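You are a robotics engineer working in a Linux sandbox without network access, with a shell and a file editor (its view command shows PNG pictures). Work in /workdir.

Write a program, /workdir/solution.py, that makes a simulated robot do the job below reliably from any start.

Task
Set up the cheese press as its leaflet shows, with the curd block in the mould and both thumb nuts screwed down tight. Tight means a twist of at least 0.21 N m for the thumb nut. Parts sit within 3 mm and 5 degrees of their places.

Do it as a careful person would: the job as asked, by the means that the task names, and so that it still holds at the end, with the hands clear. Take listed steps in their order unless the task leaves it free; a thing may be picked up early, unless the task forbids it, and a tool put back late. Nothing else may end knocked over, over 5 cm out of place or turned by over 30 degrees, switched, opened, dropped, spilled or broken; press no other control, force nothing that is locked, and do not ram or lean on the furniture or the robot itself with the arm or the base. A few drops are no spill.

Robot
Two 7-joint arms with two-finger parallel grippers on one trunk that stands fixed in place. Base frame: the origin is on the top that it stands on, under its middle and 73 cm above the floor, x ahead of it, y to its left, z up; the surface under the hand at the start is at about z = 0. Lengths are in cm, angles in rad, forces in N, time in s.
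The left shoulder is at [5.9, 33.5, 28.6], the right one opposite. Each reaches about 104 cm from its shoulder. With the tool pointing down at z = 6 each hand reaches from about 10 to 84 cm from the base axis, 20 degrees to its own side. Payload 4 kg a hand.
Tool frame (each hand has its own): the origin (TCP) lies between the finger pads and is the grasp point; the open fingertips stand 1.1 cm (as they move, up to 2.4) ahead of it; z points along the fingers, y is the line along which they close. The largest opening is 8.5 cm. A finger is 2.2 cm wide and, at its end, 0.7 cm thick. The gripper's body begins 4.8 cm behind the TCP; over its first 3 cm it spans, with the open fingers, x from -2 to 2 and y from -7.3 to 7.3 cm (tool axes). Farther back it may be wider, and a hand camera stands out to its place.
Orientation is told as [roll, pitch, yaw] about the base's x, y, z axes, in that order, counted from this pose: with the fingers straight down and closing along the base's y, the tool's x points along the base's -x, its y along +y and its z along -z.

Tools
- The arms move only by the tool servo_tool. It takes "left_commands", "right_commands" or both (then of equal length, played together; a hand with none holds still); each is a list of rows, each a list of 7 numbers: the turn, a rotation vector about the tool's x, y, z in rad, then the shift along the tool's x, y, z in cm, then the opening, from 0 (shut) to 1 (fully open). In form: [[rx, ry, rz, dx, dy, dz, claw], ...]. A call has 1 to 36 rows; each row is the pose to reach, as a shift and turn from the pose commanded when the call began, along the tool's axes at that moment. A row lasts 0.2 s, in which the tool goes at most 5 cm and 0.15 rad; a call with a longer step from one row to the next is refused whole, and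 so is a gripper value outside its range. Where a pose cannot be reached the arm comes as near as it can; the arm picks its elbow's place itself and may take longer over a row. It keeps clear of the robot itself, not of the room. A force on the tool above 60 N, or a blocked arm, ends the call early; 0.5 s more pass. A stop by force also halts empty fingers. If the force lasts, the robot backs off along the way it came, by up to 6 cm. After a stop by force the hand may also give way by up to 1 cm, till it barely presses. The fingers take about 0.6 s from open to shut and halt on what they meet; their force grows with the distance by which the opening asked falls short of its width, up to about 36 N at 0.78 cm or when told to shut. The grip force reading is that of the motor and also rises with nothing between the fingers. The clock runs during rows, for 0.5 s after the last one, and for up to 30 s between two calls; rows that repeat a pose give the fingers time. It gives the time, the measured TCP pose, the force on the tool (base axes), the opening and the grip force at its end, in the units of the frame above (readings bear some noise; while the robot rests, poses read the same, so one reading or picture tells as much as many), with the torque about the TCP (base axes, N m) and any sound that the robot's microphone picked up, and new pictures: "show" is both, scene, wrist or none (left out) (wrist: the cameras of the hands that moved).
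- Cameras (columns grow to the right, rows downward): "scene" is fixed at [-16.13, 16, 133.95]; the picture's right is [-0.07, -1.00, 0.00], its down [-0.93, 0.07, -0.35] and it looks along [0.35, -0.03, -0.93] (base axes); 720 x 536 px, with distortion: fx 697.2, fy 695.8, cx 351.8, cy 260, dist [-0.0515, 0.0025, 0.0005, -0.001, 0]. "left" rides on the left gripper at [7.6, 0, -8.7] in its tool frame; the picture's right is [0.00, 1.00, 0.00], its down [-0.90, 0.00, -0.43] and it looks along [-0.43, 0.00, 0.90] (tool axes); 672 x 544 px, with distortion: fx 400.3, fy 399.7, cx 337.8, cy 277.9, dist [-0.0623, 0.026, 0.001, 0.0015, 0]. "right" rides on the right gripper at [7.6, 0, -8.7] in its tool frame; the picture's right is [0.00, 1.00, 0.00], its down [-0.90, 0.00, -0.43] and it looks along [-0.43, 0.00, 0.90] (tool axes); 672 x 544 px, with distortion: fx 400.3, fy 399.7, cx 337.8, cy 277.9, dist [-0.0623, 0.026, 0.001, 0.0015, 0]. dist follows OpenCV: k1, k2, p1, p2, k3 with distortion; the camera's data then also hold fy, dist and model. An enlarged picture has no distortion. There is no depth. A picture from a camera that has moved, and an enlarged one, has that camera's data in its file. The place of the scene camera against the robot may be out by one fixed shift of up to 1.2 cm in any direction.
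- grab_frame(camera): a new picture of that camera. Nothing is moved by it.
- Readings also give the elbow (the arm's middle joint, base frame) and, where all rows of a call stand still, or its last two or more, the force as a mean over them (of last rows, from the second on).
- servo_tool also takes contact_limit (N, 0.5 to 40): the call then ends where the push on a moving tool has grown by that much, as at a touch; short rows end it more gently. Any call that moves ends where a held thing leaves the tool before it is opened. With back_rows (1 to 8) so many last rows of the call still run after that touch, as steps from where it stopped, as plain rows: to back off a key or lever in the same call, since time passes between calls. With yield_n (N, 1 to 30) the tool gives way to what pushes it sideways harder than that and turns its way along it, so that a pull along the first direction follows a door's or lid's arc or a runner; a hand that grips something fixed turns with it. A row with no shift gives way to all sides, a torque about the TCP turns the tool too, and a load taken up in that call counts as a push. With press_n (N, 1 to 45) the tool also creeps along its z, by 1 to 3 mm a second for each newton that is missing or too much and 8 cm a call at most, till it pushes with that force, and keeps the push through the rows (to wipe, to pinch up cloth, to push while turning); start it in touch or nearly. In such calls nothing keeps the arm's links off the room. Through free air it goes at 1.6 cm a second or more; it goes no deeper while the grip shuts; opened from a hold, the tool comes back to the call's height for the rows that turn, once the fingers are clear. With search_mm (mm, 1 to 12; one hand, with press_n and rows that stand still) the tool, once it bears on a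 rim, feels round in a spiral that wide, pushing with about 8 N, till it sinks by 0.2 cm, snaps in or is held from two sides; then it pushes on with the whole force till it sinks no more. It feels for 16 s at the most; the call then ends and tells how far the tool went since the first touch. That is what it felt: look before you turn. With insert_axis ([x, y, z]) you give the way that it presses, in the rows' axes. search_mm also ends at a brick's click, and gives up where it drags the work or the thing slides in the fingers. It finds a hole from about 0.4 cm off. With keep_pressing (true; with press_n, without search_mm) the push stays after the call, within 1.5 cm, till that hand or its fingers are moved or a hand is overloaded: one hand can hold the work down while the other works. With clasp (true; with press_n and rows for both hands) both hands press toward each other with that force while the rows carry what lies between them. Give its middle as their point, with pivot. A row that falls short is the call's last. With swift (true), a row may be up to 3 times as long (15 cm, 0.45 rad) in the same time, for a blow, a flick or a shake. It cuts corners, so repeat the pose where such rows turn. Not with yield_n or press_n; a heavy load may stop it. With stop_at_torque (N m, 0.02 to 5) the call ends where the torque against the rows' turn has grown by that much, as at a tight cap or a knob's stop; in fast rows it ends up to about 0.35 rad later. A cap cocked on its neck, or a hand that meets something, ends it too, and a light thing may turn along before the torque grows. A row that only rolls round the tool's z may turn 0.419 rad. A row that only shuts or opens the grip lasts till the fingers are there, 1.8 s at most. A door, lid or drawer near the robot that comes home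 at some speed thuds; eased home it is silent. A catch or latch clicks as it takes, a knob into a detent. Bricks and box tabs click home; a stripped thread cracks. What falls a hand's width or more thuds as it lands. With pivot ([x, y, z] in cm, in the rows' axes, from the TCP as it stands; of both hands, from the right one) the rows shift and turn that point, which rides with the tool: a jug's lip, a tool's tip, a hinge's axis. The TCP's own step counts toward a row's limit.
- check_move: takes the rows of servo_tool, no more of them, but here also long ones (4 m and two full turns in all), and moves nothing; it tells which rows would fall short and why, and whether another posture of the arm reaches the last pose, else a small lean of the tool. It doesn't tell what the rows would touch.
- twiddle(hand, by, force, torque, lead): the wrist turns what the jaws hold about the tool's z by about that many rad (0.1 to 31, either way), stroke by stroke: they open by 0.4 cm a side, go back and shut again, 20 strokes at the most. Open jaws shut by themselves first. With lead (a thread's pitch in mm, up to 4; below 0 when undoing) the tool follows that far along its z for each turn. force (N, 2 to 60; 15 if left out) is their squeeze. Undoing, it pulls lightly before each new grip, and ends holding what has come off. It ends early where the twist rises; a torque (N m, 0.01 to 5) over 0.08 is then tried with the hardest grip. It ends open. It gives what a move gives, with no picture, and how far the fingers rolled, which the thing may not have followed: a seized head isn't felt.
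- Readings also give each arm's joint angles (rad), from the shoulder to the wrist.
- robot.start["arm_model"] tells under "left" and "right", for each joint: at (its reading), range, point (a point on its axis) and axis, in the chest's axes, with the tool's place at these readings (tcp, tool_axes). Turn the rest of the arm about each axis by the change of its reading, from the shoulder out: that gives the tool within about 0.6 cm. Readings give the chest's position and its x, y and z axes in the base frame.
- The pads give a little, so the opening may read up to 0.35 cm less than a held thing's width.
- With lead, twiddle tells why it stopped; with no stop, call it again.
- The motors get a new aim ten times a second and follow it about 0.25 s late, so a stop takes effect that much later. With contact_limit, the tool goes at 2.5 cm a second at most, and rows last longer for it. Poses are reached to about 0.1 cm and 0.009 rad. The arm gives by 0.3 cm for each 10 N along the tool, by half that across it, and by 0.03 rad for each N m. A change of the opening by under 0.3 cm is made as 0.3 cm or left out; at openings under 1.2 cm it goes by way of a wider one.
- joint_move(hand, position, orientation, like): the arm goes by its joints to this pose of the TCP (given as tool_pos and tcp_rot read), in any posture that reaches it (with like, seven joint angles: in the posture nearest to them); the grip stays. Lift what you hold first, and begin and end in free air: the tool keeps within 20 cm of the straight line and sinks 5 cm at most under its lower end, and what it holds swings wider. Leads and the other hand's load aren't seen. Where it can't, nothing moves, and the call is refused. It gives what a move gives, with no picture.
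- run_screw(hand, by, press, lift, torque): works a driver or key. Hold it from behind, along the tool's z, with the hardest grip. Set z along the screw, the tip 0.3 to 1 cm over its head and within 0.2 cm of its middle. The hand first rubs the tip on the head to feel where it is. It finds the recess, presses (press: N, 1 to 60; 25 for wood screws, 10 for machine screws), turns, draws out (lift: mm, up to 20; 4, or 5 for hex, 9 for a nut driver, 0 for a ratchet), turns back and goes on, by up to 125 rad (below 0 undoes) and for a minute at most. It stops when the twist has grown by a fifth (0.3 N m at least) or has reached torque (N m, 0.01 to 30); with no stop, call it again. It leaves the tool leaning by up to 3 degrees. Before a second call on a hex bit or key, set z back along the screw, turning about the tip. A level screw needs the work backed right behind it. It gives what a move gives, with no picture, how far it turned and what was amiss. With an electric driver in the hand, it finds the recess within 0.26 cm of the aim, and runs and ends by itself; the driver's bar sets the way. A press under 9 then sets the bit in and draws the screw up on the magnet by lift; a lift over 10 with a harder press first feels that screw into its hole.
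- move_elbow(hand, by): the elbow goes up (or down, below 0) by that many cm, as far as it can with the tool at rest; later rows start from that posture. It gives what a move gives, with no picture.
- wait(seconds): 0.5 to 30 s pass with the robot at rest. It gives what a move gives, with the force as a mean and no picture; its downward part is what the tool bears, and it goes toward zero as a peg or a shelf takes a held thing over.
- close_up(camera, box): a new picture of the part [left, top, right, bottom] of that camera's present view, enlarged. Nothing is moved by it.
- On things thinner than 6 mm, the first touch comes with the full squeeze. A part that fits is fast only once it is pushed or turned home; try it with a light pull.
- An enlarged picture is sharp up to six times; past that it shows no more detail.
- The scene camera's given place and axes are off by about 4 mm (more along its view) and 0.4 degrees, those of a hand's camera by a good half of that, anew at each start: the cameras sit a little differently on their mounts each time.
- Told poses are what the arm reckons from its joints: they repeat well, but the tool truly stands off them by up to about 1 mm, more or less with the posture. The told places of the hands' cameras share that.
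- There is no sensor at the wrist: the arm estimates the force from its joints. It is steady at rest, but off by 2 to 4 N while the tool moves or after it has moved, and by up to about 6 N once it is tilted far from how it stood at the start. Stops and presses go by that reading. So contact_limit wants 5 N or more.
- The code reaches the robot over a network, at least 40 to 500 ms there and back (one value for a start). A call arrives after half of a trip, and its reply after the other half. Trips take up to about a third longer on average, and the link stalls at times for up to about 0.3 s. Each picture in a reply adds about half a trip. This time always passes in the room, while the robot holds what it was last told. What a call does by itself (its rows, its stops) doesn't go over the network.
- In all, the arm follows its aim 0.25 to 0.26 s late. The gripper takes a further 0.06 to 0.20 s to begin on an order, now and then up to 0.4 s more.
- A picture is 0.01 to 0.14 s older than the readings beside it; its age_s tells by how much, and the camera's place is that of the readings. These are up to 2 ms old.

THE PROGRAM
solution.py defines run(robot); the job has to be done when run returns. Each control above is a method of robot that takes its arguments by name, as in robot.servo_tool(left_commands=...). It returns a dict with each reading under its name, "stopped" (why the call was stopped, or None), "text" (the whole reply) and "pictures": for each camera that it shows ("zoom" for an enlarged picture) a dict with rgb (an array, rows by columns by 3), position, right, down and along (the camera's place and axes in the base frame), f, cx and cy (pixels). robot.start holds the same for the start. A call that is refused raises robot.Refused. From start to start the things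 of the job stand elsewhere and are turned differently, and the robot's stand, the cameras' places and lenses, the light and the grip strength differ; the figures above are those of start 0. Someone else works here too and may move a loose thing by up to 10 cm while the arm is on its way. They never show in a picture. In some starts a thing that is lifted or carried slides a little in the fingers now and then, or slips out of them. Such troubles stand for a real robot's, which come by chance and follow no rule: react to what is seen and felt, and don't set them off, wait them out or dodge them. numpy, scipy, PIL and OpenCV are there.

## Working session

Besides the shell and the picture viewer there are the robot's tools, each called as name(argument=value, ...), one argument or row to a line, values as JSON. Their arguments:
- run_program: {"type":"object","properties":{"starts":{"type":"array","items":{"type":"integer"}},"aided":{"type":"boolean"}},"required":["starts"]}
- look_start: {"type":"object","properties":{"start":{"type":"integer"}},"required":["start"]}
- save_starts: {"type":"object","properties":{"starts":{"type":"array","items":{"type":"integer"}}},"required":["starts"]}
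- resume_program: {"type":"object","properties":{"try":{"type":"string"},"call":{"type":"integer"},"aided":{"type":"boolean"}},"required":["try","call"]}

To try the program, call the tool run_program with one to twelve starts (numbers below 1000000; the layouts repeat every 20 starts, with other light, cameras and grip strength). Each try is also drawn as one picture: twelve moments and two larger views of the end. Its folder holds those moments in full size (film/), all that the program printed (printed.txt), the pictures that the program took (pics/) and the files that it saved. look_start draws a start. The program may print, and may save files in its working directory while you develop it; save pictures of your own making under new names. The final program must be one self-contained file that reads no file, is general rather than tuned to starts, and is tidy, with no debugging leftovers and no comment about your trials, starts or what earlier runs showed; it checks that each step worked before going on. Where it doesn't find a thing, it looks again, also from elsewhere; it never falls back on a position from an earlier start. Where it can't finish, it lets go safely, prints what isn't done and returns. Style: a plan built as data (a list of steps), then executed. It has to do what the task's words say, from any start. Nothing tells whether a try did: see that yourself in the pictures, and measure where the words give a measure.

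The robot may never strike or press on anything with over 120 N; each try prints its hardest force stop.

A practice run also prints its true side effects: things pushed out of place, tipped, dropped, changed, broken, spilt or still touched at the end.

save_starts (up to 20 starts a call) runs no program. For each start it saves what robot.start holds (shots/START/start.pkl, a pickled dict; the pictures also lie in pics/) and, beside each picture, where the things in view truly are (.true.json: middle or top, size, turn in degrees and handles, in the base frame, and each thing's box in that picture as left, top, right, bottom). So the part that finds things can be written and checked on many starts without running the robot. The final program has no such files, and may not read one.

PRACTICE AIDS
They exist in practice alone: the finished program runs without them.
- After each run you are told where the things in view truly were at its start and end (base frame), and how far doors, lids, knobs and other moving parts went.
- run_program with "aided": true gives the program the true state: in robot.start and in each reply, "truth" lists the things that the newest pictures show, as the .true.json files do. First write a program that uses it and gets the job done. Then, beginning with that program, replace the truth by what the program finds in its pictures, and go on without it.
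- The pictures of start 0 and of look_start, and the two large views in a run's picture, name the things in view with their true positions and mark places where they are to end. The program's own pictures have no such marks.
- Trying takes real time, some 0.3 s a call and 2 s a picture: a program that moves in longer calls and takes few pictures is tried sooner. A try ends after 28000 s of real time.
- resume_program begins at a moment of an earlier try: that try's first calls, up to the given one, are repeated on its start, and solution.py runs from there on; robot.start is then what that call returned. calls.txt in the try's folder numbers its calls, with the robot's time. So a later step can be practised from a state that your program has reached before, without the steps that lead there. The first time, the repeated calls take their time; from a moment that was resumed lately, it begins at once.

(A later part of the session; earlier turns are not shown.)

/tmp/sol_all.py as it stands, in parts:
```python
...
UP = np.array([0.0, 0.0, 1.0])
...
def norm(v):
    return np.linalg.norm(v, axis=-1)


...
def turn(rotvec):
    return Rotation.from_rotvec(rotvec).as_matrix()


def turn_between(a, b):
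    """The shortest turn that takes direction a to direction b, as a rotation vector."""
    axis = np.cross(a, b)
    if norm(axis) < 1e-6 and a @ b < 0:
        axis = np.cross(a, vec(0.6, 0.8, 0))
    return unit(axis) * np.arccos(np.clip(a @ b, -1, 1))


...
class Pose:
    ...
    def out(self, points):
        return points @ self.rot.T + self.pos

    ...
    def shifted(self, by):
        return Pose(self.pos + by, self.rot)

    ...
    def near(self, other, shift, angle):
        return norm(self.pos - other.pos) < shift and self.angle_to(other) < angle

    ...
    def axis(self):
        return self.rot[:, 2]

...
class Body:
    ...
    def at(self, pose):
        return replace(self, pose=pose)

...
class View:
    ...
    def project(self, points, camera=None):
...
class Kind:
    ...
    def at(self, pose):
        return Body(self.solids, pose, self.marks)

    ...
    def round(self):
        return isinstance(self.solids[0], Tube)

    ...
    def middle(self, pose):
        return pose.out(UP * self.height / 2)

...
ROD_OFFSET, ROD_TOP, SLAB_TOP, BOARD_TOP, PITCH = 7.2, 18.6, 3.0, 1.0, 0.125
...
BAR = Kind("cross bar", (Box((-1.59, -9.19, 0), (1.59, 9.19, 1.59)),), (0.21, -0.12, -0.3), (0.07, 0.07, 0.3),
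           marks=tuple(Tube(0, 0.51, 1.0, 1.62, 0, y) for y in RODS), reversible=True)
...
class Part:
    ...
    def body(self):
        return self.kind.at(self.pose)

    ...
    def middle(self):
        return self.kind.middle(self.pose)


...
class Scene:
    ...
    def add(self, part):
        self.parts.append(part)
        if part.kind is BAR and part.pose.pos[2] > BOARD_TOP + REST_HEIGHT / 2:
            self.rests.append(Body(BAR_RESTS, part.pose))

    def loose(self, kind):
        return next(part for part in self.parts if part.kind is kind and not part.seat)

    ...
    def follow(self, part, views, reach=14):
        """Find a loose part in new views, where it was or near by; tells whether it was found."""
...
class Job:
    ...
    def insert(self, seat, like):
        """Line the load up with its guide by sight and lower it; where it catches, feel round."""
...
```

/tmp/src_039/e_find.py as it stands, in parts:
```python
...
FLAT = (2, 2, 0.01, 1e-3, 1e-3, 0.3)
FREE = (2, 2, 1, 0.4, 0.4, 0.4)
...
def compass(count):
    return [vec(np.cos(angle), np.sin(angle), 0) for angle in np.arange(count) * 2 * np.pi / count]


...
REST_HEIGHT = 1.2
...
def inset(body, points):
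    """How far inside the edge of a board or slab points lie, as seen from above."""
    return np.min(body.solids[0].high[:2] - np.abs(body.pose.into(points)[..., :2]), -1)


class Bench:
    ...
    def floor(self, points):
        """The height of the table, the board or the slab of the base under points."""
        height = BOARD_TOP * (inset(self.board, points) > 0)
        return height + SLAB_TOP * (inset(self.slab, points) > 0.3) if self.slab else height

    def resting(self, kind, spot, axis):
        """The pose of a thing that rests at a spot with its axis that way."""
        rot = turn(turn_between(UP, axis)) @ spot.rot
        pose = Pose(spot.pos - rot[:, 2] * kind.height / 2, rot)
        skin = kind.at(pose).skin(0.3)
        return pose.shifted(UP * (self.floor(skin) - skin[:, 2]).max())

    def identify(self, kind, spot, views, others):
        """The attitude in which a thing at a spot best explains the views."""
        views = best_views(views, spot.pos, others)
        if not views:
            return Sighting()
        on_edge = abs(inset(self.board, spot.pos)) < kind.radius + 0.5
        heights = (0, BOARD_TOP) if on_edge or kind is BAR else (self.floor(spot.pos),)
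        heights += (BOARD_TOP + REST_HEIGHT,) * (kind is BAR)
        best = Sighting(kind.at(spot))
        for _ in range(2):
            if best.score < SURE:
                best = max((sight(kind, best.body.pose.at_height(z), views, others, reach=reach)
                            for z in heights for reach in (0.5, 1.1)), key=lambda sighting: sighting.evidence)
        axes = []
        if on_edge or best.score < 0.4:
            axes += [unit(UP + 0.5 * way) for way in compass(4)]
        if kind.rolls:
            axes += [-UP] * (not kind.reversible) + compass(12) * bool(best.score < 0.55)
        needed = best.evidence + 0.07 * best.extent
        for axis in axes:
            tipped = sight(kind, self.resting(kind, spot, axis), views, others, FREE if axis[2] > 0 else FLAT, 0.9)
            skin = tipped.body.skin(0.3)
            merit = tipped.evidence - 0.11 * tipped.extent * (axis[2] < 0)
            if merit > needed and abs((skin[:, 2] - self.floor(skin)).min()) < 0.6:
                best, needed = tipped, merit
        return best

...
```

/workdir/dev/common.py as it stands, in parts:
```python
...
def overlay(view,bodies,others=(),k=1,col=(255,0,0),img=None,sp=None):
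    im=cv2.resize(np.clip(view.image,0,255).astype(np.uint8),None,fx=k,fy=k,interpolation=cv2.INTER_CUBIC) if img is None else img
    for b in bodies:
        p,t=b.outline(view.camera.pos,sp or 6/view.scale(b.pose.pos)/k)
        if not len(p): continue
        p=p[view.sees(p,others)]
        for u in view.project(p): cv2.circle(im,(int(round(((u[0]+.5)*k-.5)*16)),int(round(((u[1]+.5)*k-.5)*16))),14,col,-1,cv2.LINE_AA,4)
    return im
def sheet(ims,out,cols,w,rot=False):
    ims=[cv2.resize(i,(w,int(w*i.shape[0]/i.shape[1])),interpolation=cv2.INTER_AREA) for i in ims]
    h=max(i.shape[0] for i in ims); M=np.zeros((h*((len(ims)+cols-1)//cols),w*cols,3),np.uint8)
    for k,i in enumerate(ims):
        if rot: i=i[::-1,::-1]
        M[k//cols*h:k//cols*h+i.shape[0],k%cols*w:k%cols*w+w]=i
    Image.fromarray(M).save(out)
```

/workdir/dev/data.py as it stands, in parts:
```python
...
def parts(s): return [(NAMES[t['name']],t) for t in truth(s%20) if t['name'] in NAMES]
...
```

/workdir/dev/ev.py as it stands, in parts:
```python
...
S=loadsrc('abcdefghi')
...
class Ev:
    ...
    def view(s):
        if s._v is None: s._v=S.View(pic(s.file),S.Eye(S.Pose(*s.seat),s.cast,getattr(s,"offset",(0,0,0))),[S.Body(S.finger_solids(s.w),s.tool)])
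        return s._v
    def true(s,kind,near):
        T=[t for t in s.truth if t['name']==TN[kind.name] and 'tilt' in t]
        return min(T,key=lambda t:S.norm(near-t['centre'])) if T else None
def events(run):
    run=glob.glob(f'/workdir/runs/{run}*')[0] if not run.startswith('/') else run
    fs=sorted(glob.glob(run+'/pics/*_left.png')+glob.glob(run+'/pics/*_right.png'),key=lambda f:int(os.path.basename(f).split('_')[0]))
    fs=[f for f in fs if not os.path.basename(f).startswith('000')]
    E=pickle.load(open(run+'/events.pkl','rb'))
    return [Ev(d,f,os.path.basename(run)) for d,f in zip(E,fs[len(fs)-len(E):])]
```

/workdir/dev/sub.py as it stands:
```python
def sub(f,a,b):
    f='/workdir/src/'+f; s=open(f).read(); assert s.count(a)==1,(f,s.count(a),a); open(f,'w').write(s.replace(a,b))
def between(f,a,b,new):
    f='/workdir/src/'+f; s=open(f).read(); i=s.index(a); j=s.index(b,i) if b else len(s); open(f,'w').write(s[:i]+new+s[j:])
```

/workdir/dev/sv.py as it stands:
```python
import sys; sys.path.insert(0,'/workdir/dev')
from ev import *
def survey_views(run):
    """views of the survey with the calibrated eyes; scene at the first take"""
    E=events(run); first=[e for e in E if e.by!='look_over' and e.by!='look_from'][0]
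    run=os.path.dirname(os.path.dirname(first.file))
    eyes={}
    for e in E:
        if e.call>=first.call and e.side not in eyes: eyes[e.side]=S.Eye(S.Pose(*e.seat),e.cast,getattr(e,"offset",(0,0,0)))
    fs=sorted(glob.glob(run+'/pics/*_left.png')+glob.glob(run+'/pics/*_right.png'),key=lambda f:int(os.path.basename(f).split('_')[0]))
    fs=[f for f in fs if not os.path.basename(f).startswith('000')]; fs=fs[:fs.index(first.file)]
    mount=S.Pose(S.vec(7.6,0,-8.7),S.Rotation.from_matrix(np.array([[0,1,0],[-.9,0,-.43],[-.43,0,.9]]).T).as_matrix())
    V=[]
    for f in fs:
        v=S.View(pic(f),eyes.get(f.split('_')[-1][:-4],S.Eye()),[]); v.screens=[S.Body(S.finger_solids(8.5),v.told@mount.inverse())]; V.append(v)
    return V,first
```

View /workdir/dev/a.png

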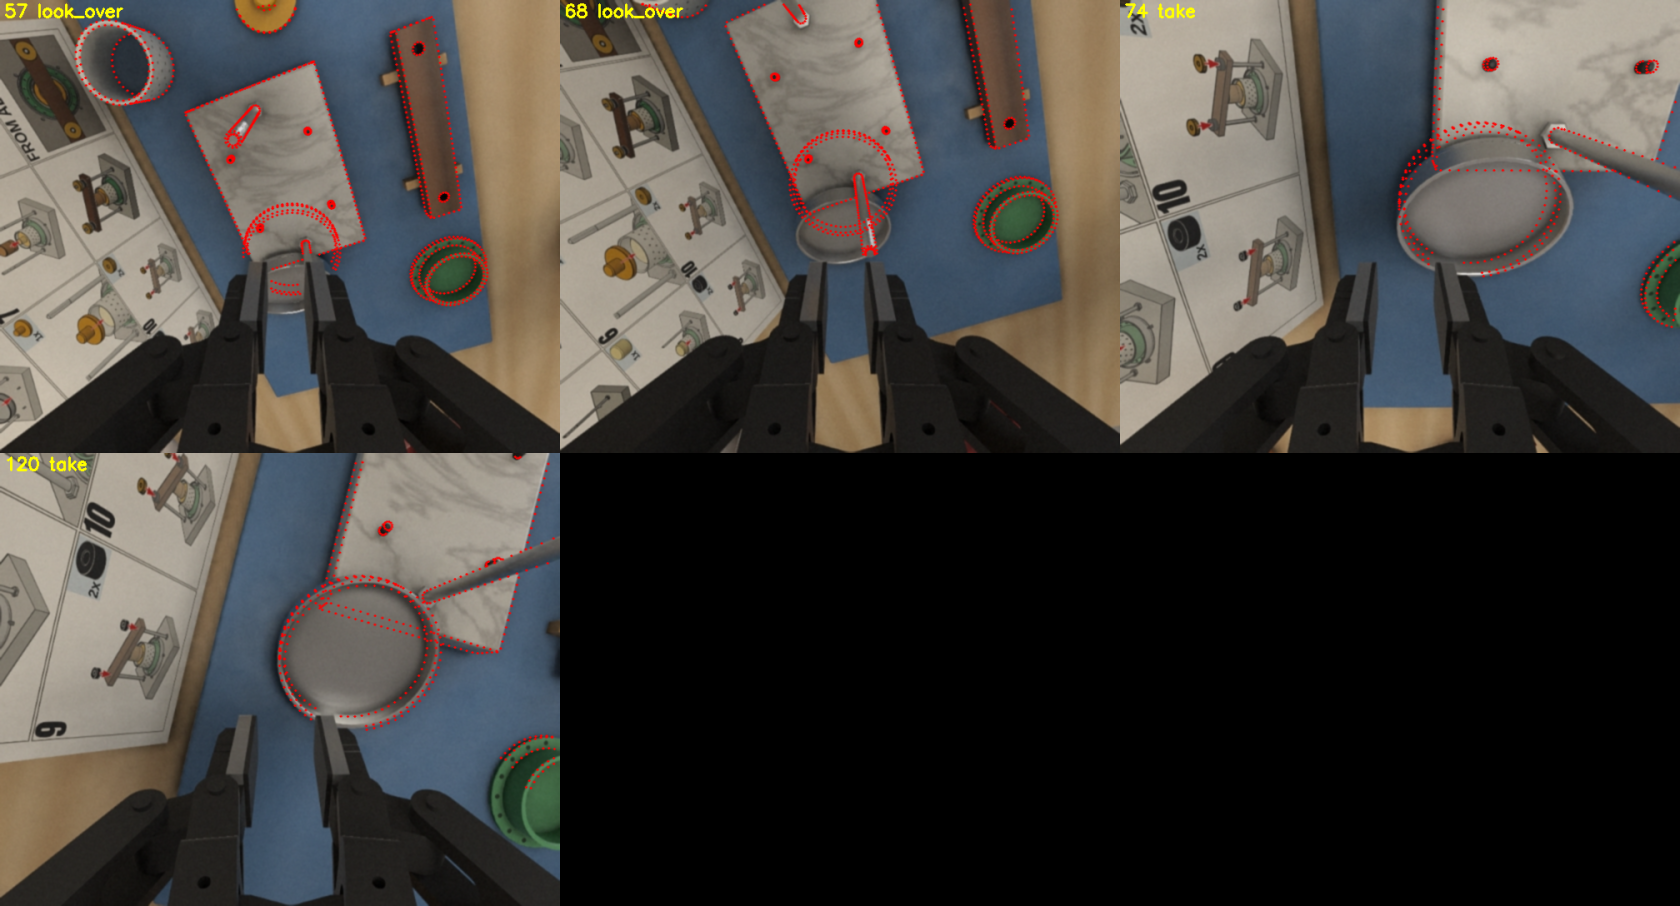

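```bash
cd /workdir && cp -r src /tmp/src_before_fix1 && cat > dev/t_lean.py <<'EOF'
import sys; sys.path.insert(0,'/workdir/dev')
from ev import *
import time
E=events('043_start82')
print([(e.call,e.by) for e in E if 48<e.call<185])
groups=[(49,68),(49,74),(76,93),(76,96),(101,118),(101,120),(101,123),(131,148),(131,151),(156,173),(156,176)]
for a,b in groups:
    es=[e for e in E if a<=e.call<=b]; e=es[-1]; views=[x.view for x in es]
    part=e.scene.loose(S.DISH); t=[x.true(S.DISH,part.middle) for x in es if x.true(S.DISH,part.middle)][-1]
    t0=time.time()
    ok=e.scene.follow(part,views,reach=22)
    print(a,b,ok,'err',np.round(part.middle-t['centre'],2),'tilt',round(np.degrees(part.pose.tilt)),t['tilt'],f'{time.time()-t0:.0f}s',flush=True)
EOF
python dev/t_lean.py
python - <<'EOF'
import sys; sys.path.insert(0,'/workdir/dev')
from sub import *
sub('e_find.py','''    def resting(self, kind, spot, axis):
        """The pose of a thing that rests at a spot with its axis that way."""
        rot = turn(turn_between(UP, axis)) @ spot.rot
        pose = Pose(spot.pos - rot[:, 2] * kind.height / 2, rot)
        skin = kind.at(pose).skin(0.3)
        return pose.shifted(UP * (self.floor(skin) - skin[:, 2]).max())
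''','''    def clearance(self, body):
        """How far a body floats above what is under it; below 0 where it cuts into it."""
        skin = body.skin(0.3)
        return (skin[:, 2] - self.floor(skin)).min()

    def resting(self, kind, spot, axis):
        """The pose of a thing that rests at a spot with its axis that way."""
        rot = turn(turn_between(UP, axis)) @ spot.rot
        pose = Pose(spot.pos - rot[:, 2] * kind.height / 2, rot)
        return pose.shifted(-UP * self.clearance(kind.at(pose)))
''')
sub('e_find.py','''        on_edge = abs(inset(self.board, spot.pos)) < kind.radius + 0.5
        heights = (0, BOARD_TOP) if on_edge or kind is BAR else (self.floor(spot.pos),)
        heights += (BOARD_TOP + REST_HEIGHT,) * (kind is BAR)
''','''        floors = set(self.floor(spot.pos + (kind.radius + 0.7) * np.array(compass(12))))
        heights = floors | {BOARD_TOP + REST_HEIGHT} if kind is BAR else floors
''')
sub('e_find.py','''        if on_edge or best.score < 0.4:''','''        if len(floors) > 1 or best.score < 0.4:''')
sub('e_find.py','''        needed = best.evidence + 0.07 * best.extent
''','''        needed = best.evidence + 0.07 * best.extent if self.clearance(best.body) > -1.5 else 0
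''')
sub('e_find.py','''            skin = tipped.body.skin(0.3)
            merit''','''            merit''')
sub('e_find.py','''abs((skin[:, 2] - self.floor(skin)).min()) < 0.6''','''abs(self.clearance(tipped.body)) < 0.6''')
EOF
python dev/t_lean.py | tail -n +2
```

```text
[(51, 'look_over'), (54, 'look_over'), (57, 'look_over'), (62, 'look_over'), (65, 'look_over'), (68, 'look_over'), (74, 'take'), (78, 'look_over'), (81, 'look_over'), (84, 'look_over'), (87, 'look_over'), (90, 'look_over'), (93, 'look_over'), (96, 'take'), (103, 'look_over'), (106, 'look_over'), (109, 'look_over'), (112, 'look_over'), (115, 'look_over'), (118, 'look_over'), (120, 'take'), (123, 'take'), (127, 'take'), (133, 'look_over'), (136, 'look_over'), (139, 'look_over'), (142, 'look_over'), (145, 'look_over'), (148, 'look_over'), (151, 'take'), (158, 'look_over'), (161, 'look_over'), (164, 'look_over'), (167, 'look_over'), (170, 'look_over'), (173, 'look_over'), (176, 'take'), (180, 'take')]
49 68 True err [-0.11 -0.15 -1.9 ] tilt 0 23 2s
49 74 True err [-0.03  0.4   0.02] tilt 31 23 3s
76 93 True err [-0.02 -0.09 -1.9 ] tilt 0 23 1s
76 96 True err [ 0.02 -0.05 -0.05] tilt 23 23 2s
101 118 True err [ 0.04 -0.11 -1.9 ] tilt 0 24 2s
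101 120 True err [ 0.07 -0.07 -0.09] tilt 23 24 2s
101 123 True err [ 0.07 -0.07 -0.08] tilt 23 24 3s
131 148 True err [-0.04 -0.11 -1.9 ] tilt 0 24 2s
131 151 True err [ 0.03 -0.36 -1.9 ] tilt 0 24 2s
156 173 True err [ 0.02 -0.12 -1.9 ] tilt 0 24 2s
156 176 True err [ 0.07 -0.08 -0.09] tilt 22 24 2s
49 68 True err [ 0.05 -0.1   1.09] tilt 0 23 4s
49 74 True err [-0.03  0.4   0.02] tilt 31 23 5s
76 93 True err [ 0.02 -0.07 -0.06] tilt 23 23 4s
76 96 True err [ 0.02 -0.05 -0.05] tilt 23 23 4s
101 118 True err [ 0.07 -0.08  0.  ] tilt 24 24 4s
101 120 True err [ 0.07 -0.07 -0.07] tilt 23 24 4s
101 123 True err [ 0.07 -0.07 -0.08] tilt 23 24 4s
131 148 True err [ 0.01 -0.08 -0.01] tilt 23 24 4s
131 151 True err [ 0.02 -0.06 -0.09] tilt 22 24 4s
156 173 True err [ 0.07 -0.09 -0.02] tilt 23 24 4s
156 176 True err [ 0.07 -0.09 -0.06] tilt 23 24 4s
```

```bash
cd /workdir && cat > /tmp/t.py <<'EOF'
import sys; sys.path.insert(0,'/workdir/dev')
from ev import *
E=events('043_start82')
es=[e for e in E if 49<=e.call<=68]; e=es[-1]; views=[x.view for x in es]
part=e.scene.loose(S.DISH); t=[x.true(S.DISH,part.middle) for x in es if x.true(S.DISH,part.middle)][-1]
_s=S.sight
def sight(kind,pose,*a,**k):
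    s=_s(kind,pose,*a,**k); print(np.round(kind.middle(pose),1),round(np.degrees(pose.tilt)),'->',np.round(kind.middle(s.body.pose)-t['centre'],1),round(np.degrees(s.body.pose.tilt)),round(s.score,2),s.extent,round(s.evidence),round(e.scene.bench.clearance(s.body),1)); return s
S.sight=sight
print(t['centre'])
e.scene.follow(part,views,reach=22)
EOF
python /tmp/t.py
```

```text
[43.9, 26.1, 3.8]
[42.1 21.2  4.9] 0 -> [-1.8 -4.7  1.1] 0 0.15 1442 -139 -0.0
[43.9 27.3  1.9] 0 -> [-0.   0.9 -1.9] 0 0.32 671 44 -3.0
[43.9 27.3  1.9] 0 -> [-0.1  0.2 -1.9] 0 0.39 673 92 -3.0
[43.9 27.3  4.9] 0 -> [-0.   0.9  1.1] 0 0.36 983 106 0.0
[43.9 27.3  4.9] 0 -> [-0.   0.6  1.1] 0 0.37 989 121 0.0
[43.9 26.7  1.9] 0 -> [-0.   0.2 -1.9] 0 0.38 668 90 -3.0
[43.9 26.7  1.9] 0 -> [-0.1 -0.1 -1.9] 0 0.48 669 153 -3.0
[43.9 26.7  4.9] 0 -> [-0.   0.6  1.1] 0 0.37 989 118 0.0
[43.9 26.7  4.9] 0 -> [0.  0.1 1.1] 0 0.34 1004 94 0.0
[43.9 27.3  5.6] 27 -> [0.1 0.8 2.3] 19 0.36 1143 129 0.4
[43.9 27.3  4. ] 27 -> [-0.   0.6  0.8] 23 0.45 1144 228 0.8
[43.9 27.3  5.6] 27 -> [-0.1  0.6  0.7] 18 0.37 1075 134 -1.0
[43.9 27.3  6.1] 27 -> [-0.   0.6  1.9] 22 0.3 1013 56 -0.9
[44.  26.9  6.1] 19 -> [0.1 0.8 2.3] 19 0.36 1141 125 0.4
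[44.  26.9  1.9] 0 -> [-0.1  0.5 -1.9] 0 0.39 667 97 -3.0
[44.  26.9  1.9] 0 -> [-0.1 -0.1 -1.9] 0 0.46 669 142 -3.0
[44.  26.9  4.9] 0 -> [-0.   0.6  1.1] 0 0.37 989 123 0.0
[44.  26.9  4.9] 0 -> [-0.   0.5  1.1] 0 0.36 995 108 0.0
[43.8 26.   1.9] 0 -> [-0.1 -0.1 -1.9] 0 0.48 667 150 -3.0
[43.8 26.   1.9] 0 -> [-0.1 -0.1 -1.9] 0 0.48 667 151 -3.0
[43.8 26.   4.9] 0 -> [ 0.1 -0.1  1.1] 0 0.44 1007 190 -0.0
[43.8 26.   4.9] 0 -> [ 0.1 -0.1  1.1] 0 0.44 1007 192 -0.0
[44.  26.9  6. ] 27 -> [0.1 0.6 1.7] 21 0.38 1144 152 0.3
[44.  26.9  4. ] 27 -> [-0.   0.4 -0. ] 32 0.47 1152 253 -0.5
[44.  26.9  5.9] 27 -> [-0.   0.4  0.8] 20 0.36 1099 124 -0.8
[44.  26.9  6.9] 27 -> [0.1 0.5 2.2] 26 0.3 1037 57 -0.9
```

```bash
cd /workdir && python - <<'EOF'
import sys; sys.path.insert(0,'/workdir/dev')
from sub import *
sub('e_find.py','''            tipped = sight(kind, self.resting(kind, spot, axis), views, others, FREE if axis[2] > 0 else FLAT, 0.9)
''','''            tipped = sight(kind, self.resting(kind, spot, axis), views, others, FREE if axis[2] > 0 else FLAT, 0.9)
            if axis[2] > 0:
                tipped = sight(kind, tipped.body.pose, views, others, FREE, 0.9)
''')
EOF
python dev/t_lean.py | tail -n +2; cat dev/t_survey.py | head -40
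```

```text
49 68 True err [-0.08  0.36  0.  ] tilt 32 23 5s
49 74 True err [ 0.04 -0.07 -0.15] tilt 22 23 6s
76 93 True err [ 0.02 -0.07 -0.06] tilt 23 23 5s
76 96 True err [ 0.02 -0.05 -0.06] tilt 23 23 5s
101 118 True err [ 0.07 -0.08  0.  ] tilt 24 24 5s
101 120 True err [ 0.07 -0.07 -0.09] tilt 23 24 5s
101 123 True err [ 0.07 -0.07 -0.06] tilt 23 24 6s
131 148 True err [ 0.01 -0.08 -0.  ] tilt 23 24 5s
131 151 True err [ 0.02 -0.06 -0.08] tilt 22 24 6s
156 173 True err [ 0.07 -0.09 -0.02] tilt 23 24 5s
156 176 True err [ 0.07 -0.09 -0.06] tilt 23 24 5s
import sys; sys.path.insert(0,'/workdir/dev')
from sv import *
import time
for run in sorted(r for a in sys.argv[1:] for r in glob.glob(f'/workdir/runs/{a}*')):
    V,e=survey_views(run); sc=e.scene; old=sc.parts[1:]; sc.parts=sc.parts[:1]; out=[]; t0=time.time()
    for q in old:
        s=sc.bench.search(q.kind,V,sc.bodies())
        if not s: out.append(q.kind.name[:4]+':NONE'); continue
        p=S.Part(q.kind,s.body.pose); sc.add(p); d=min(S.norm(o.middle-p.middle) for o in old if o.kind is q.kind)
        out.append(f"{q.kind.name[:4]}:{s.score:.2f}"+(f'!{d:.1f}' if d>0.3 else ''))
    print(os.path.basename(run),' '.join(out),f'{time.time()-t0:.0f}s',flush=True)
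```

```bash
cd /workdir && sed -i 's|+(f.!{d:.1f}. if d>0.3 else ..))|+(f"!{d:.1f}" if d>0.3 else "")+(f"T{np.degrees(p.pose.tilt):.0f}" if p.pose.tilt>0.03 else ""))|' dev/t_survey.py && tail -3 dev/t_survey.py && cat dev/sv.py && (OMP_NUM_THREADS=1 timeout 560 python dev/t_survey.py 042 > /tmp/s1.txt 2>&1 & OMP_NUM_THREADS=1 timeout 560 python dev/t_survey.py 043 > /tmp/s2.txt 2>&1; wait); cat /tmp/s1.txt /tmp/s2.txt
```

```text
        p=S.Part(q.kind,s.body.pose); sc.add(p); d=min(S.norm(o.middle-p.middle) for o in old if o.kind is q.kind)
        out.append(f"{q.kind.name[:4]}:{s.score:.2f}"+(f"!{d:.1f}" if d>0.3 else "")+(f"T{np.degrees(p.pose.tilt):.0f}" if p.pose.tilt>0.03 else ""))
    print(os.path.basename(run),' '.join(out),f'{time.time()-t0:.0f}s',flush=True)
import sys; sys.path.insert(0,'/workdir/dev')
from ev import *
def survey_views(run):
    """views of the survey with the calibrated eyes; scene at the first take"""
    E=events(run); first=[e for e in E if e.by!='look_over' and e.by!='look_from'][0]
    run=os.path.dirname(os.path.dirname(first.file))
    eyes={}
    for e in E:
        if e.call>=first.call and e.side not in eyes: eyes[e.side]=S.Eye(S.Pose(*e.seat),e.cast,getattr(e,"offset",(0,0,0)))
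    fs=sorted(glob.glob(run+'/pics/*_left.png')+glob.glob(run+'/pics/*_right.png'),key=lambda f:int(os.path.basename(f).split('_')[0]))
    fs=[f for f in fs if not os.path.basename(f).startswith('000')]; fs=fs[:fs.index(first.file)]
    mount=S.Pose(S.vec(7.6,0,-8.7),S.Rotation.from_matrix(np.array([[0,1,0],[-.9,0,-.43],[-.43,0,.9]]).T).as_matrix())
    V=[]
    for f in fs:
        v=S.View(pic(f),eyes.get(f.split('_')[-1][:-4],S.Eye()),[]); v.screens=[S.Body(S.finger_solids(8.5),v.told@mount.inverse())]; V.append(v)
    return V,first
042_start66 cros:0.75 whey:0.59 drai:0.84 moul:0.69 lid:0.57 thum:0.71 thum:0.73 curd:0.64 pres:0.48 coll:0.95 coll:0.94 50s
042_start67 cros:0.56 whey:0.53 drai:0.83 moul:0.60 lid:0.61 thum:0.61 thum:0.58 curd:0.73 pres:0.71T90 coll:0.77 coll:0.75 65s
042_start68 cros:0.86 whey:0.63 drai:0.86 moul:0.67 lid:0.61 thum:0.85 thum:0.65 curd:0.65 pres:0.65 coll:0.85 coll:0.72 55s
042_start69 cros:0.85 whey:0.59 drai:0.71 moul:0.89 lid:0.68 thum:0.80T5 thum:0.72 curd:0.82 pres:0.61 coll:0.98 coll:0.93 43s
042_start70 cros:0.78 whey:0.61 drai:0.84 moul:0.91 lid:0.74 thum:0.83T4 thum:0.84 curd:0.84 pres:0.67 coll:0.90 coll:0.94 49s
042_start71 cros:0.74 whey:0.57 drai:0.81 moul:0.82 lid:0.52 thum:0.70 thum:0.72 curd:0.89T20 pres:0.65 coll:0.97 coll:0.92 53s
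042_start72 cros:0.91 whey:0.54 drai:0.81 moul:0.79 lid:0.60 thum:0.71 thum:0.70 curd:0.70 pres:0.56 coll:0.93 coll:0.88 52s
042_start73 cros:0.88 whey:0.53 drai:0.86 moul:0.78 lid:0.71 thum:0.84 thum:0.71 curd:0.84 pres:0.63 coll:0.90 coll:0.95 42s
042_start74 cros:0.87 whey:0.64 drai:0.85 moul:0.74 lid:0.67 thum:0.63 thum:0.59 curd:0.59 pres:0.58 coll:0.96 coll:0.90 51s
042_start75 cros:0.90 whey:0.50 drai:0.80 moul:0.76 lid:0.69 thum:0.71 thum:0.69 curd:0.79T17 pres:0.66 coll:0.96 coll:0.84 55s
043_start76 cros:0.93 whey:0.58 drai:0.88 moul:0.88 lid:0.67 thum:0.87T39 thum:0.72 curd:0.81 pres:0.67 coll:0.92 coll:0.90 42s
043_start77 cros:0.91 whey:0.57 drai:0.85 moul:0.85 lid:0.67 thum:0.82 thum:0.72 curd:0.83 pres:0.67 coll:0.95 coll:0.97 44s
043_start78 cros:0.97 whey:0.64 drai:0.89 moul:0.90 lid:0.66 thum:0.78 thum:0.67 curd:0.79 pres:0.62 coll:0.96 coll:0.90 54s
043_start79 cros:0.95 whey:0.63 drai:0.87 moul:0.89 lid:0.66 thum:0.72 thum:0.60 curd:0.75 pres:0.67 coll:0.94 coll:0.90 55s
043_start80 cros:0.93 whey:0.56 drai:0.83 moul:0.78 lid:0.65 thum:0.66T11 thum:0.69 curd:0.76 pres:0.72T90 coll:0.89 coll:0.82 63s
043_start81 cros:0.61 whey:0.59 drai:0.81 moul:0.59 lid:0.64 thum:0.74T15 thum:0.64 curd:0.67 pres:0.50 coll:0.92 coll:0.89 62s
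043_start82 cros:0.96 whey:0.62 drai:0.84 moul:0.82 lid:0.67 thum:0.74 thum:0.75 curd:0.74 pres:0.58 coll:0.94 coll:0.87 56s
043_start83 cros:0.84 whey:0.60 drai:0.87 moul:0.82 lid:0.62 thum:0.68 thum:0.63 curd:0.80 pres:0.64 coll:0.86 coll:0.89 57s
043_start84 cros:0.96 whey:0.60 drai:0.88 moul:0.89 lid:0.69 thum:0.93T16 thum:0.81 curd:0.73 pres:0.65 coll:0.98 coll:0.96 44s
043_start85 cros:0.96 whey:0.55 drai:0.86 moul:0.85 lid:0.63 thum:0.84T13 thum:0.76 curd:0.73 pres:0.63T90 coll:0.91 coll:0.90 46s
```

```bash
cd /workdir && for r in 042_start67 042_start69 042_start70 042_start71 042_start75 043_start76 043_start80 043_start81 043_start84 043_start85; do echo "== $r"; head -1 runs/$r/log.txt | tr ';' '\n' | grep -v ' t0$' | grep -v survey; grep -E "follow (True|False) .*ttilt [0-9]" runs/$r/log.txt | grep -v "ttilt 0" | cut -c1-110 | head -4; done
```

```text
== 042_start67
 pressing block [56.7, -20.4, 1.9] t90
[130 t348]   follow True pressing block at [56.7, -20.4, 1.9] tilt 90 err [-0.05, 0.01, -0.0] ttilt 90 0.81/19
[147 t382]   follow True pressing block at [45.0, -8.5, 2.9] tilt 90 err [-0.03, 0.03, -0.0] ttilt 90 0.78/182
== 042_start69
 thumb nut [27.1, -7.5, 1.9] t4
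== 042_start70
 thumb nut [25.4, -6.8, 1.7] t6
== 042_start71
 curd block [49.5, -14.8, 2.6] t20
[95 t254]   follow True curd block at [49.6, -14.8, 2.6] tilt 20 err [-0.04, -0.03, -0.12] ttilt 20 0.79/143/0
== 042_start75
 curd block [54.9, -15.8, 2.5] t17
[95 t259]   follow True curd block at [55.0, -15.8, 2.4] tilt 17 err [-0.11, -0.02, -0.17] ttilt 17 0.76/143/0
== 043_start76
 thumb nut [23.6, -9.9, 1.3] t38
[71 t213]   follow True whey dish at [43.0, 36.5, 3.6] tilt 21 err [0.0, -0.16, -0.02] ttilt 22 0.12/1436/0.15
[76 t235]   follow True whey dish at [43.0, 36.6, 3.6] tilt 21 err [0.01, -0.13, -0.03] ttilt 22 0.65/377/0.06
[281 t746]   follow True thumb nut at [23.6, -10.0, 1.1] tilt 23 err [-0.01, -0.13, -0.09] ttilt 40 0.66/86/0.
[284 t756]   follow True thumb nut at [23.6, -10.0, 1.1] tilt 20 err [-0.01, -0.14, -0.11] ttilt 40 0.73/79/0.
== 043_start80
 thumb nut [19.0, -13.7, 0.8] t11
 pressing block [57.7, -15.7, 1.9] t90
[134 t359]   follow True pressing block at [57.6, -15.7, 1.9] tilt 90 err [0.12, 0.06, 0.0] ttilt 91 0.84/186/
[151 t392]   follow True pressing block at [45.0, -3.9, 2.9] tilt 90 err [0.12, -0.1, -0.0] ttilt 91 0.71/175/
== 043_start81
 thumb nut [19.6, -7.3, 0.9] t15
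[238 t621]   follow True thumb nut at [19.6, -7.4, 1.0] tilt 16 err [0.09, -0.07, 0.08] ttilt 15 0.78/88/0.06 
== 043_start84
 thumb nut [14.7, -17.2, 1.0] t16
[216 t562]   follow True thumb nut at [14.7, -17.2, 1.0] tilt 17 err [-0.02, -0.04, -0.05] ttilt 16 0.77/86/0.
== 043_start85
 pressing block [52.7, -15.7, 1.9] t90
[132 t346]   follow True pressing block at [52.7, -15.7, 1.9] tilt 90 err [0.06, -0.08, -0.0] ttilt 90 0.60/15
[149 t389]   follow True pressing block at [40.2, -8.6, 2.9] tilt 90 err [-0.12, 0.08, 0.0] ttilt 90 0.74/179/
[198 t513]   follow True thumb nut at [14.2, -21.0, 0.9] tilt 12 err [0.0, -0.0, -0.03] ttilt 13 0.43/82/0.12 
[260 t655]   follow True thumb nut at [14.2, -21.0, 0.9] tilt 12 err [0.02, -0.02, 0.01] ttilt 13 0.81/75/0.07
```

```bash
cd /workdir && cat > dev/t_follow.py <<'EOF'
"""follow() at the first close look of every part, from the survey's views: error against the truth"""
import sys; sys.path.insert(0,'/workdir/dev')
from sv import *
import time
for run in sorted(r for a in sys.argv[1:] for r in glob.glob(f'/workdir/runs/{a}*')):
    V,first=survey_views(run); E=events(run); done=set(); out=[]; t0=time.time()
    for e,nxt in zip(E,E[1:]):
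        if e.by!='take' or e.load: continue
        ahead=e.tool.pos+e.tool.axis*S.HOVER
        i=min((i for i,p in enumerate(e.parts) if i and not p.seat),key=lambda i:S.norm(e.parts[i].middle-ahead))
        if i in done: continue
        done.add(i); part=e.parts[i]; old=nxt.parts[i]
        if not part.pose.near(first.parts[i].pose,0.01,0.01): continue
        part.views=list(V); ok=e.scene.follow(part,[e.view]); t=e.true(part.kind,part.middle)
        if not t: continue
        f=lambda p:f"{S.norm(p.middle-t['centre']):.2f}/{np.degrees(p.pose.tilt)-t['tilt']:.0f}"
        if S.norm(part.middle-t['centre'])>0.15 or S.norm(old.middle-t['centre'])>0.15 or t['tilt']>2 or part.pose.tilt>0.04 or old.pose.tilt>0.04:
            out.append(f"{part.kind.name[:4]}(t{t['tilt']}) {f(old)}>{f(part)}"+'' *ok+' LOST'*(not ok))
    print(os.path.basename(run),' | '.join(out),f'{time.time()-t0:.0f}s',flush=True)
EOF
(OMP_NUM_THREADS=1 timeout 560 python dev/t_follow.py 042 > /tmp/s1.txt 2>&1 & OMP_NUM_THREADS=1 timeout 560 python dev/t_follow.py 043 > /tmp/s2.txt 2>&1; wait); cat /tmp/s1.txt /tmp/s2.txt
```

```text
042_start66  15s
042_start67 pres(t90) 0.06/0>0.06/0 17s
042_start68  16s
042_start69  17s
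042_start70  16s
042_start71 curd(t20) 0.13/0>0.13/0 20s
042_start72 curd(t0) 0.05/0>0.17/0 14s
042_start73  15s
042_start74  17s
042_start75 curd(t17) 0.20/-0>0.20/-0 15s
043_start76 thum(t40) 0.16/-17>0.16/-17 17s
043_start77  10s
043_start78  13s
043_start79  15s
043_start80 pres(t91) 0.13/-1>0.14/-1 14s
043_start81 thum(t15) 0.14/1>0.12/-0 18s
043_start82  15s
043_start83  14s
043_start84 thum(t16) 0.07/1>0.10/1 13s
043_start85 pres(t90) 0.10/-0>0.10/-0 13s
043_start86 drai(t0) 0.15/0>0.15/0 15s
043_start87 pres(t90) 0.06/0>0.06/0 16s
```

```bash
cd /workdir && cat > /tmp/t.py <<'EOF'
import sys; sys.path.insert(0,'/workdir/dev')
from sv import *
V,first=survey_views('/workdir/runs/043_start76'); E=events('043_start76')
e=[e for e in E if e.call==281][0]
part=[p for p in e.parts if p.kind is S.NUT and p.pose.tilt>0.3][0]; part.views=list(V); t=e.true(S.NUT,part.middle)
_s=S.sight
def sight(kind,pose,*a,**k):
    s=_s(kind,pose,*a,**k); print(len(a[0]),np.round(kind.middle(pose),1),round(np.degrees(pose.tilt)),'->',np.round(kind.middle(s.body.pose)-t['centre'],2),round(np.degrees(s.body.pose.tilt)),np.round(s.body.pose.axis,2),round(s.score,2),s.extent,round(s.evidence),round(e.scene.bench.clearance(s.body),1)); return s
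S.sight=sight
print(t)
old=part.body
e.scene.follow(part,[e.view])
im=overlay(e.view,[old],k=1,sp=0.2); im2=overlay(e.view,[part.body],k=1,sp=0.2)
c=e.view.project(part.middle).astype(int)
cr=lambda im:cv2.resize(im[max(c[1]-60,0):c[1]+60,c[0]-60:c[0]+60],(480,480),interpolation=cv2.INTER_CUBIC)
sheet([cr(im),cr(im2)],'/workdir/dev/a.png',2,480)
EOF
python /tmp/t.py
```

```text
{'name': 'thumb nut', 'centre': [23.6, -9.9, 1.2], 'size': [3.2, 3.2, 1.5], 'yaw': -46.0, 'tilt': 40, 'foot_top_z': [-0.8, 3.2]}
1 [23.6 -9.9  1.3] 38 -> [-0.   -0.03  0.07] 38 [-0.06 -0.62  0.78] 0.66 86 36 0.0
1 [23.6 -9.9  0.7] 0 -> [ 0.05 -0.01 -0.45] 0 [-0. -0.  1.] 0.48 78 18 -0.5
1 [23.6 -9.9  0.7] 0 -> [ 0.05 -0.01 -0.45] 0 [-0. -0.  1.] 0.48 78 18 -0.5
1 [23.6 -9.9  1.7] 0 -> [-0.05 -0.39  0.54] 0 [-0. -0.  1.] 0.4 82 12 0.5
1 [23.6 -9.9  1.7] 0 -> [-0.15 -0.77  0.54] 0 [-0. -0.  1.] 0.44 84 16 0.7
1 [23.7 -9.9  0.7] 0 -> [ 0.05 -0.01 -0.45] 0 [-0. -0.  1.] 0.48 78 18 -0.5
1 [23.7 -9.9  0.7] 0 -> [ 0.05 -0.01 -0.45] 0 [-0. -0.  1.] 0.5 78 19 -0.5
1 [23.7 -9.9  1.7] 0 -> [-0.05 -0.39  0.54] 0 [-0. -0.  1.] 0.4 82 12 0.5
1 [23.7 -9.9  1.7] 0 -> [-0.15 -0.77  0.54] 0 [-0. -0.  1.] 0.47 84 19 0.7
1 [23.6 -9.9  1.7] 27 -> [ 0.01 -0.15 -0.05] 23 [-0.08 -0.37  0.92] 0.89 87 55 -0.1
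1 [ 23.6 -10.1   1.1] 23 -> [ 0.04 -0.05 -0.19] 26 [-0.1  -0.42  0.9 ] 0.93 83 56 -0.4
1 [23.6 -9.9  1.9] 27 -> [ 0.   -0.29  0.05] 10 [-0.08  0.16  0.98] 0.58 78 26 -0.3
1 [ 23.6 -10.2   1.2] 10 -> [ 0.03 -0.12 -0.11] 23 [-0.11 -0.37  0.92] 0.91 87 57 -0.2
1 [23.6 -9.9  1.7] 27 -> [ 0.04 -0.13 -0.08] 23 [-0.13 -0.38  0.92] 0.93 86 59 -0.2
1 [ 23.6 -10.    1.1] 23 -> [ 0.04 -0.05 -0.2 ] 26 [-0.1  -0.42  0.9 ] 0.94 83 57 -0.4
1 [23.6 -9.9  1.4] 27 -> [ 0.04 -0.05 -0.18] 26 [-0.1  -0.43  0.9 ] 0.9 83 54 -0.4
1 [ 23.6 -10.    1. ] 26 -> [ 0.04 -0.04 -0.21] 26 [-0.1  -0.42  0.9 ] 0.94 83 57 -0.4
1 [23.6 -9.9  1.7] 180 -> [-0.02 -0.24  0.54] 180 [-0. -0. -1.] 0.39 120 17 -0.0
1 [23.6 -9.9  2.2] 90 -> [ 0.15 -0.63  1.05] 90 [ 0.98  0.2  -0.  ] 0.21 103 -4 0.5
1 [23.6 -9.9  2.4] 90 -> [-0.01 -0.23  1.18] 90 [0.95 0.32 0.  ] 0.24 101 -1 0.2
1 [23.6 -9.9  2.4] 90 -> [ 0.21 -0.14  1.18] 90 [ 0.42  0.91 -0.  ] 0.14 106 -11 0.1
1 [23.6 -9.9  1.6] 90 -> [-0.03 -0.42  0.39] 90 [ 0.01  1.   -0.  ] 0.22 102 -3 -0.0
1 [23.6 -9.9  2.4] 90 -> [-0.27 -0.6   1.21] 90 [-0.73  0.69 -0.  ] 0.19 104 -7 0.6
1 [23.6 -9.9  2.4] 90 -> [-0.47 -0.52  1.25] 90 [-0.85  0.52  0.  ] 0.23 104 -2 0.6
1 [23.6 -9.9  2.3] 90 -> [ 0.29 -0.83  1.14] 90 [-1.    0.05 -0.  ] 0.25 90 0 0.7
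1 [23.6 -9.9  2.2] 90 -> [ 0.44 -0.38  1.  ] 90 [-0.83 -0.55 -0.  ] 0.26 84 1 0.5
1 [23.6 -9.9  1.6] 90 -> [0.22 0.26 0.39] 90 [-0.4  -0.92  0.  ] 0.31 76 4 -0.5
1 [23.6 -9.9  1.6] 90 -> [0.01 0.29 0.39] 90 [-0.05 -1.    0.  ] 0.3 76 4 -0.2
1 [23.6 -9.9  1.6] 90 -> [-0.25  0.24  0.39] 90 [ 0.35 -0.94  0.  ] 0.3 80 4 -0.5
1 [23.6 -9.9  2.2] 90 -> [-0.51 -0.3   0.97] 90 [ 0.85 -0.53 -0.  ] 0.26 87 1 0.3
1 [ 21.9 -11.2   0.7] 0 -> [-1.78 -1.28 -0.46] 0 [-0. -0.  1.] 0.13 85 -10 -0.0
1 [ 21.9 -11.2   0.7] 0 -> [-1.86 -0.87 -0.45] 0 [-0. -0.  1.] 0.09 85 -13 0.0
1 [ 21.9 -11.2   1.7] 0 -> [-1.93 -1.3   0.55] 0 [-0. -0.  1.] 0.11 88 -12 1.0
1 [ 21.9 -11.2   1.7] 0 -> [-1.93 -1.3   0.54] 0 [-0. -0.  1.] 0.11 88 -13 1.0
1 [ 21.8 -11.2   0.7] 0 -> [-1.78 -1.28 -0.46] 0 [-0. -0.  1.] 0.13 85 -10 -0.0
1 [ 21.8 -11.2   0.7] 0 -> [-1.94 -0.95 -0.46] 0 [-0. -0.  1.] 0.12 85 -11 -0.0
1 [ 21.8 -11.2   1.7] 0 -> [-1.93 -1.29  0.55] 0 [-0. -0.  1.] 0.12 88 -12 1.0
1 [ 21.8 -11.2   1.7] 0 -> [-1.93 -1.31  0.54] 0 [-0. -0.  1.] 0.11 88 -12 1.0
1 [ 21.9 -11.2   0.9] 27 -> [-1.53 -1.11 -0.64] 37 [0.48 0.36 0.8 ] 0.22 73 -2 -0.5
1 [ 22.1 -11.    0.6] 37 -> [-1.3  -1.04 -0.65] 45 [0.51 0.49 0.7 ] 0.24 79 -1 -0.6
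1 [ 21.9 -11.2   1. ] 27 -> [-1.59 -1.1  -0.42] 39 [0.38 0.51 0.77] 0.18 77 -5 -0.3
1 [ 22.  -11.    0.8] 39 -> [-1.35 -1.2  -0.33] 46 [0.51 0.51 0.69] 0.25 81 0 -0.3
1 [ 21.9 -11.2   1. ] 27 -> [-1.77 -1.18 -0.13] 16 [-0.28 -0.02  0.96] 0.14 83 -9 0.2
1 [ 21.8 -11.1   1.1] 16 -> [-1.77 -1.13 -0.2 ] 17 [-0.28 -0.05  0.96] 0.14 84 -9 0.1
1 [ 21.9 -11.2   1. ] 27 -> [-1.73 -1.25 -0.25] 25 [-0.04 -0.42  0.91] 0.17 84 -7 0.0
1 [ 21.9 -11.2   0.9] 25 -> [-1.79 -1.19 -0.29] 25 [-0.02 -0.42  0.91] 0.14 79 -9 -0.0
1 [ 21.9 -11.2   0.7] 180 -> [-1.78 -1.07 -0.45] 180 [ 0. -0. -1.] 0.11 123 -17 0.0
1 [ 21.9 -11.2   1.6] 90 -> [-1.36 -0.55  0.38] 90 [ 1.   -0.02  0.  ] 0.26 119 1 -0.2
1 [ 21.9 -11.2   1.6] 90 -> [-1.44 -0.92  0.39] 90 [ 0.85  0.52 -0.  ] 0.21 104 -4 0.0
1 [ 21.9 -11.2   1.6] 90 -> [-1.55 -1.06  0.39] 90 [ 0.73  0.68 -0.  ] 0.16 102 -9 -0.0
1 [ 21.9 -11.2   1.6] 90 -> [-1.79 -1.32  0.39] 90 [-0.22  0.98 -0.  ] 0.1 102 -15 -0.0
1 [ 21.9 -11.2   1.6] 90 -> [-1.83 -1.4   0.38] 90 [-0.45  0.89  0.  ] 0.13 103 -12 -0.0
1 [ 21.9 -11.2   1.6] 90 -> [-1.87 -1.29  0.39] 90 [-1.    0.05 -0.  ] 0.19 119 -8 0.0
1 [ 21.9 -11.2   1.6] 90 -> [-1.92 -1.24  0.39] 90 [-0.99 -0.1   0.  ] 0.13 89 -11 0.0
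1 [ 21.9 -11.2   1.6] 90 -> [-1.23 -0.89  0.39] 90 [-0.81 -0.59 -0.  ] 0.16 86 -7 0.0
1 [ 21.9 -11.2   1.6] 90 -> [-1.32 -0.59  0.38] 90 [-0.53 -0.85  0.  ] 0.23 80 -1 0.0
1 [ 21.9 -11.2   1.6] 90 -> [-1.71 -0.96  0.39] 90 [-0.24 -0.97  0.  ] 0.15 81 -8 -0.0
1 [ 21.9 -11.2   1.6] 90 -> [-1.93 -1.31  0.39] 90 [ 0.57 -0.82  0.  ] 0.12 85 -11 0.0
1 [ 21.9 -11.2   1.6] 90 -> [-1.94 -1.07  0.39] 90 [ 0.81 -0.58 -0.  ] 0.17 87 -7 0.0
4 [23.6 -9.9  1. ] 26 -> [ 0.03 -0.04 -0.2 ] 26 [-0.09 -0.42  0.9 ] 0.68 234 100 -0.4
4 [23.6 -9.9  0.7] 0 -> [ 0.03 -0.04 -0.45] 0 [ 0. -0.  1.] 0.42 222 39 -0.5
4 [23.6 -9.9  0.7] 0 -> [ 0.03 -0.04 -0.45] 0 [ 0. -0.  1.] 0.42 222 39 -0.5
4 [23.6 -9.9  1.7] 0 -> [-0.03 -0.38  0.54] 0 [-0. -0.  1.] 0.38 226 28 0.5
4 [23.6 -9.9  1.7] 0 -> [-0.03 -0.63  0.54] 0 [-0. -0.  1.] 0.35 230 24 0.5
4 [23.6 -9.9  0.7] 0 -> [ 0.03 -0.04 -0.45] 0 [ 0. -0.  1.] 0.42 222 39 -0.5
4 [23.6 -9.9  0.7] 0 -> [ 0.03 -0.04 -0.45] 0 [ 0. -0.  1.] 0.42 222 39 -0.5
4 [23.6 -9.9  1.7] 0 -> [-0.03 -0.38  0.54] 0 [-0. -0.  1.] 0.38 226 28 0.5
4 [23.6 -9.9  1.7] 0 -> [-0.03 -0.63  0.54] 0 [-0. -0.  1.] 0.36 230 25 0.5
4 [23.6 -9.9  1.7] 27 -> [-0.01 -0.13 -0.08] 23 [-0.04 -0.39  0.92] 0.68 240 103 -0.1
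4 [ 23.6 -10.    1.1] 23 -> [ 0.02 -0.08 -0.1 ] 27 [-0.09 -0.45  0.89] 0.66 235 95 -0.3
4 [23.6 -9.9  1.9] 27 -> [-0.02 -0.36  0.31] 27 [0.01 0.46 0.89] 0.4 216 33 -0.4
4 [ 23.6 -10.3   1.5] 27 -> [ 0.02 -0.15 -0.07] 23 [-0.09 -0.37  0.92] 0.68 239 103 -0.2
4 [23.6 -9.9  1.7] 27 -> [ 0.03 -0.14 -0.06] 24 [-0.12 -0.38  0.92] 0.67 233 98 -0.2
4 [ 23.6 -10.    1.1] 24 -> [ 0.02 -0.1  -0.06] 27 [-0.09 -0.45  0.89] 0.65 234 92 -0.1
4 [23.6 -9.9  1.4] 27 -> [ 0.01 -0.11 -0.03] 28 [-0.08 -0.46  0.88] 0.69 234 102 -0.1
4 [ 23.6 -10.    1.2] 28 -> [ 0.02 -0.1  -0.05] 28 [-0.09 -0.45  0.89] 0.67 233 98 -0.1
4 [23.6 -9.9  1.7] 180 -> [-0.01 -0.23  0.54] 180 [-0. -0. -1.] 0.36 332 36 -0.0
4 [23.6 -9.9  2.2] 90 -> [ 0.32 -0.54  0.98] 90 [ 1.   0.1 -0. ] 0.2 243 -12 0.5
4 [23.6 -9.9  2.3] 90 -> [ 0.   -0.23  1.12] 90 [0.94 0.33 0.  ] 0.15 275 -28 0.2
4 [23.6 -9.9  2.3] 90 -> [ 0.05 -0.02  1.15] 90 [0.31 0.95 0.  ] 0.33 270 21 0.0
4 [23.6 -9.9  1.6] 90 -> [-0.01 -0.24  0.39] 90 [-0.06  1.   -0.  ] 0.22 263 -7 -0.0
4 [23.6 -9.9  2.3] 90 -> [-0.31 -0.44  1.11] 90 [-0.7   0.72  0.  ] 0.23 262 -4 0.4
4 [23.6 -9.9  2.4] 90 -> [-0.22 -0.03  1.15] 90 [-0.82  0.57  0.  ] 0.23 261 -5 -0.0
4 [23.6 -9.9  2.2] 90 -> [ 0.34 -0.79  1.02] 90 [-1.  0. -0.] 0.18 257 -18 0.6
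4 [23.6 -9.9  2.3] 90 -> [ 0.46 -0.44  1.07] 90 [-0.86 -0.5  -0.  ] 0.24 250 -1 0.7
4 [23.6 -9.9  1.7] 90 -> [0.17 0.05 0.48] 90 [-0.44 -0.9   0.  ] 0.38 244 32 0.0
4 [23.6 -9.9  1.6] 90 -> [0.04 0.13 0.39] 90 [-0.13 -0.99  0.  ] 0.36 235 25 -0.0
4 [23.6 -9.9  1.6] 90 -> [-0.3   0.22  0.39] 90 [ 0.45 -0.89  0.  ] 0.31 233 14 -0.5
4 [23.6 -9.9  2.2] 90 -> [-0.54 -0.39  1.03] 90 [ 0.91 -0.41 -0.  ] 0.28 237 7 0.5
```

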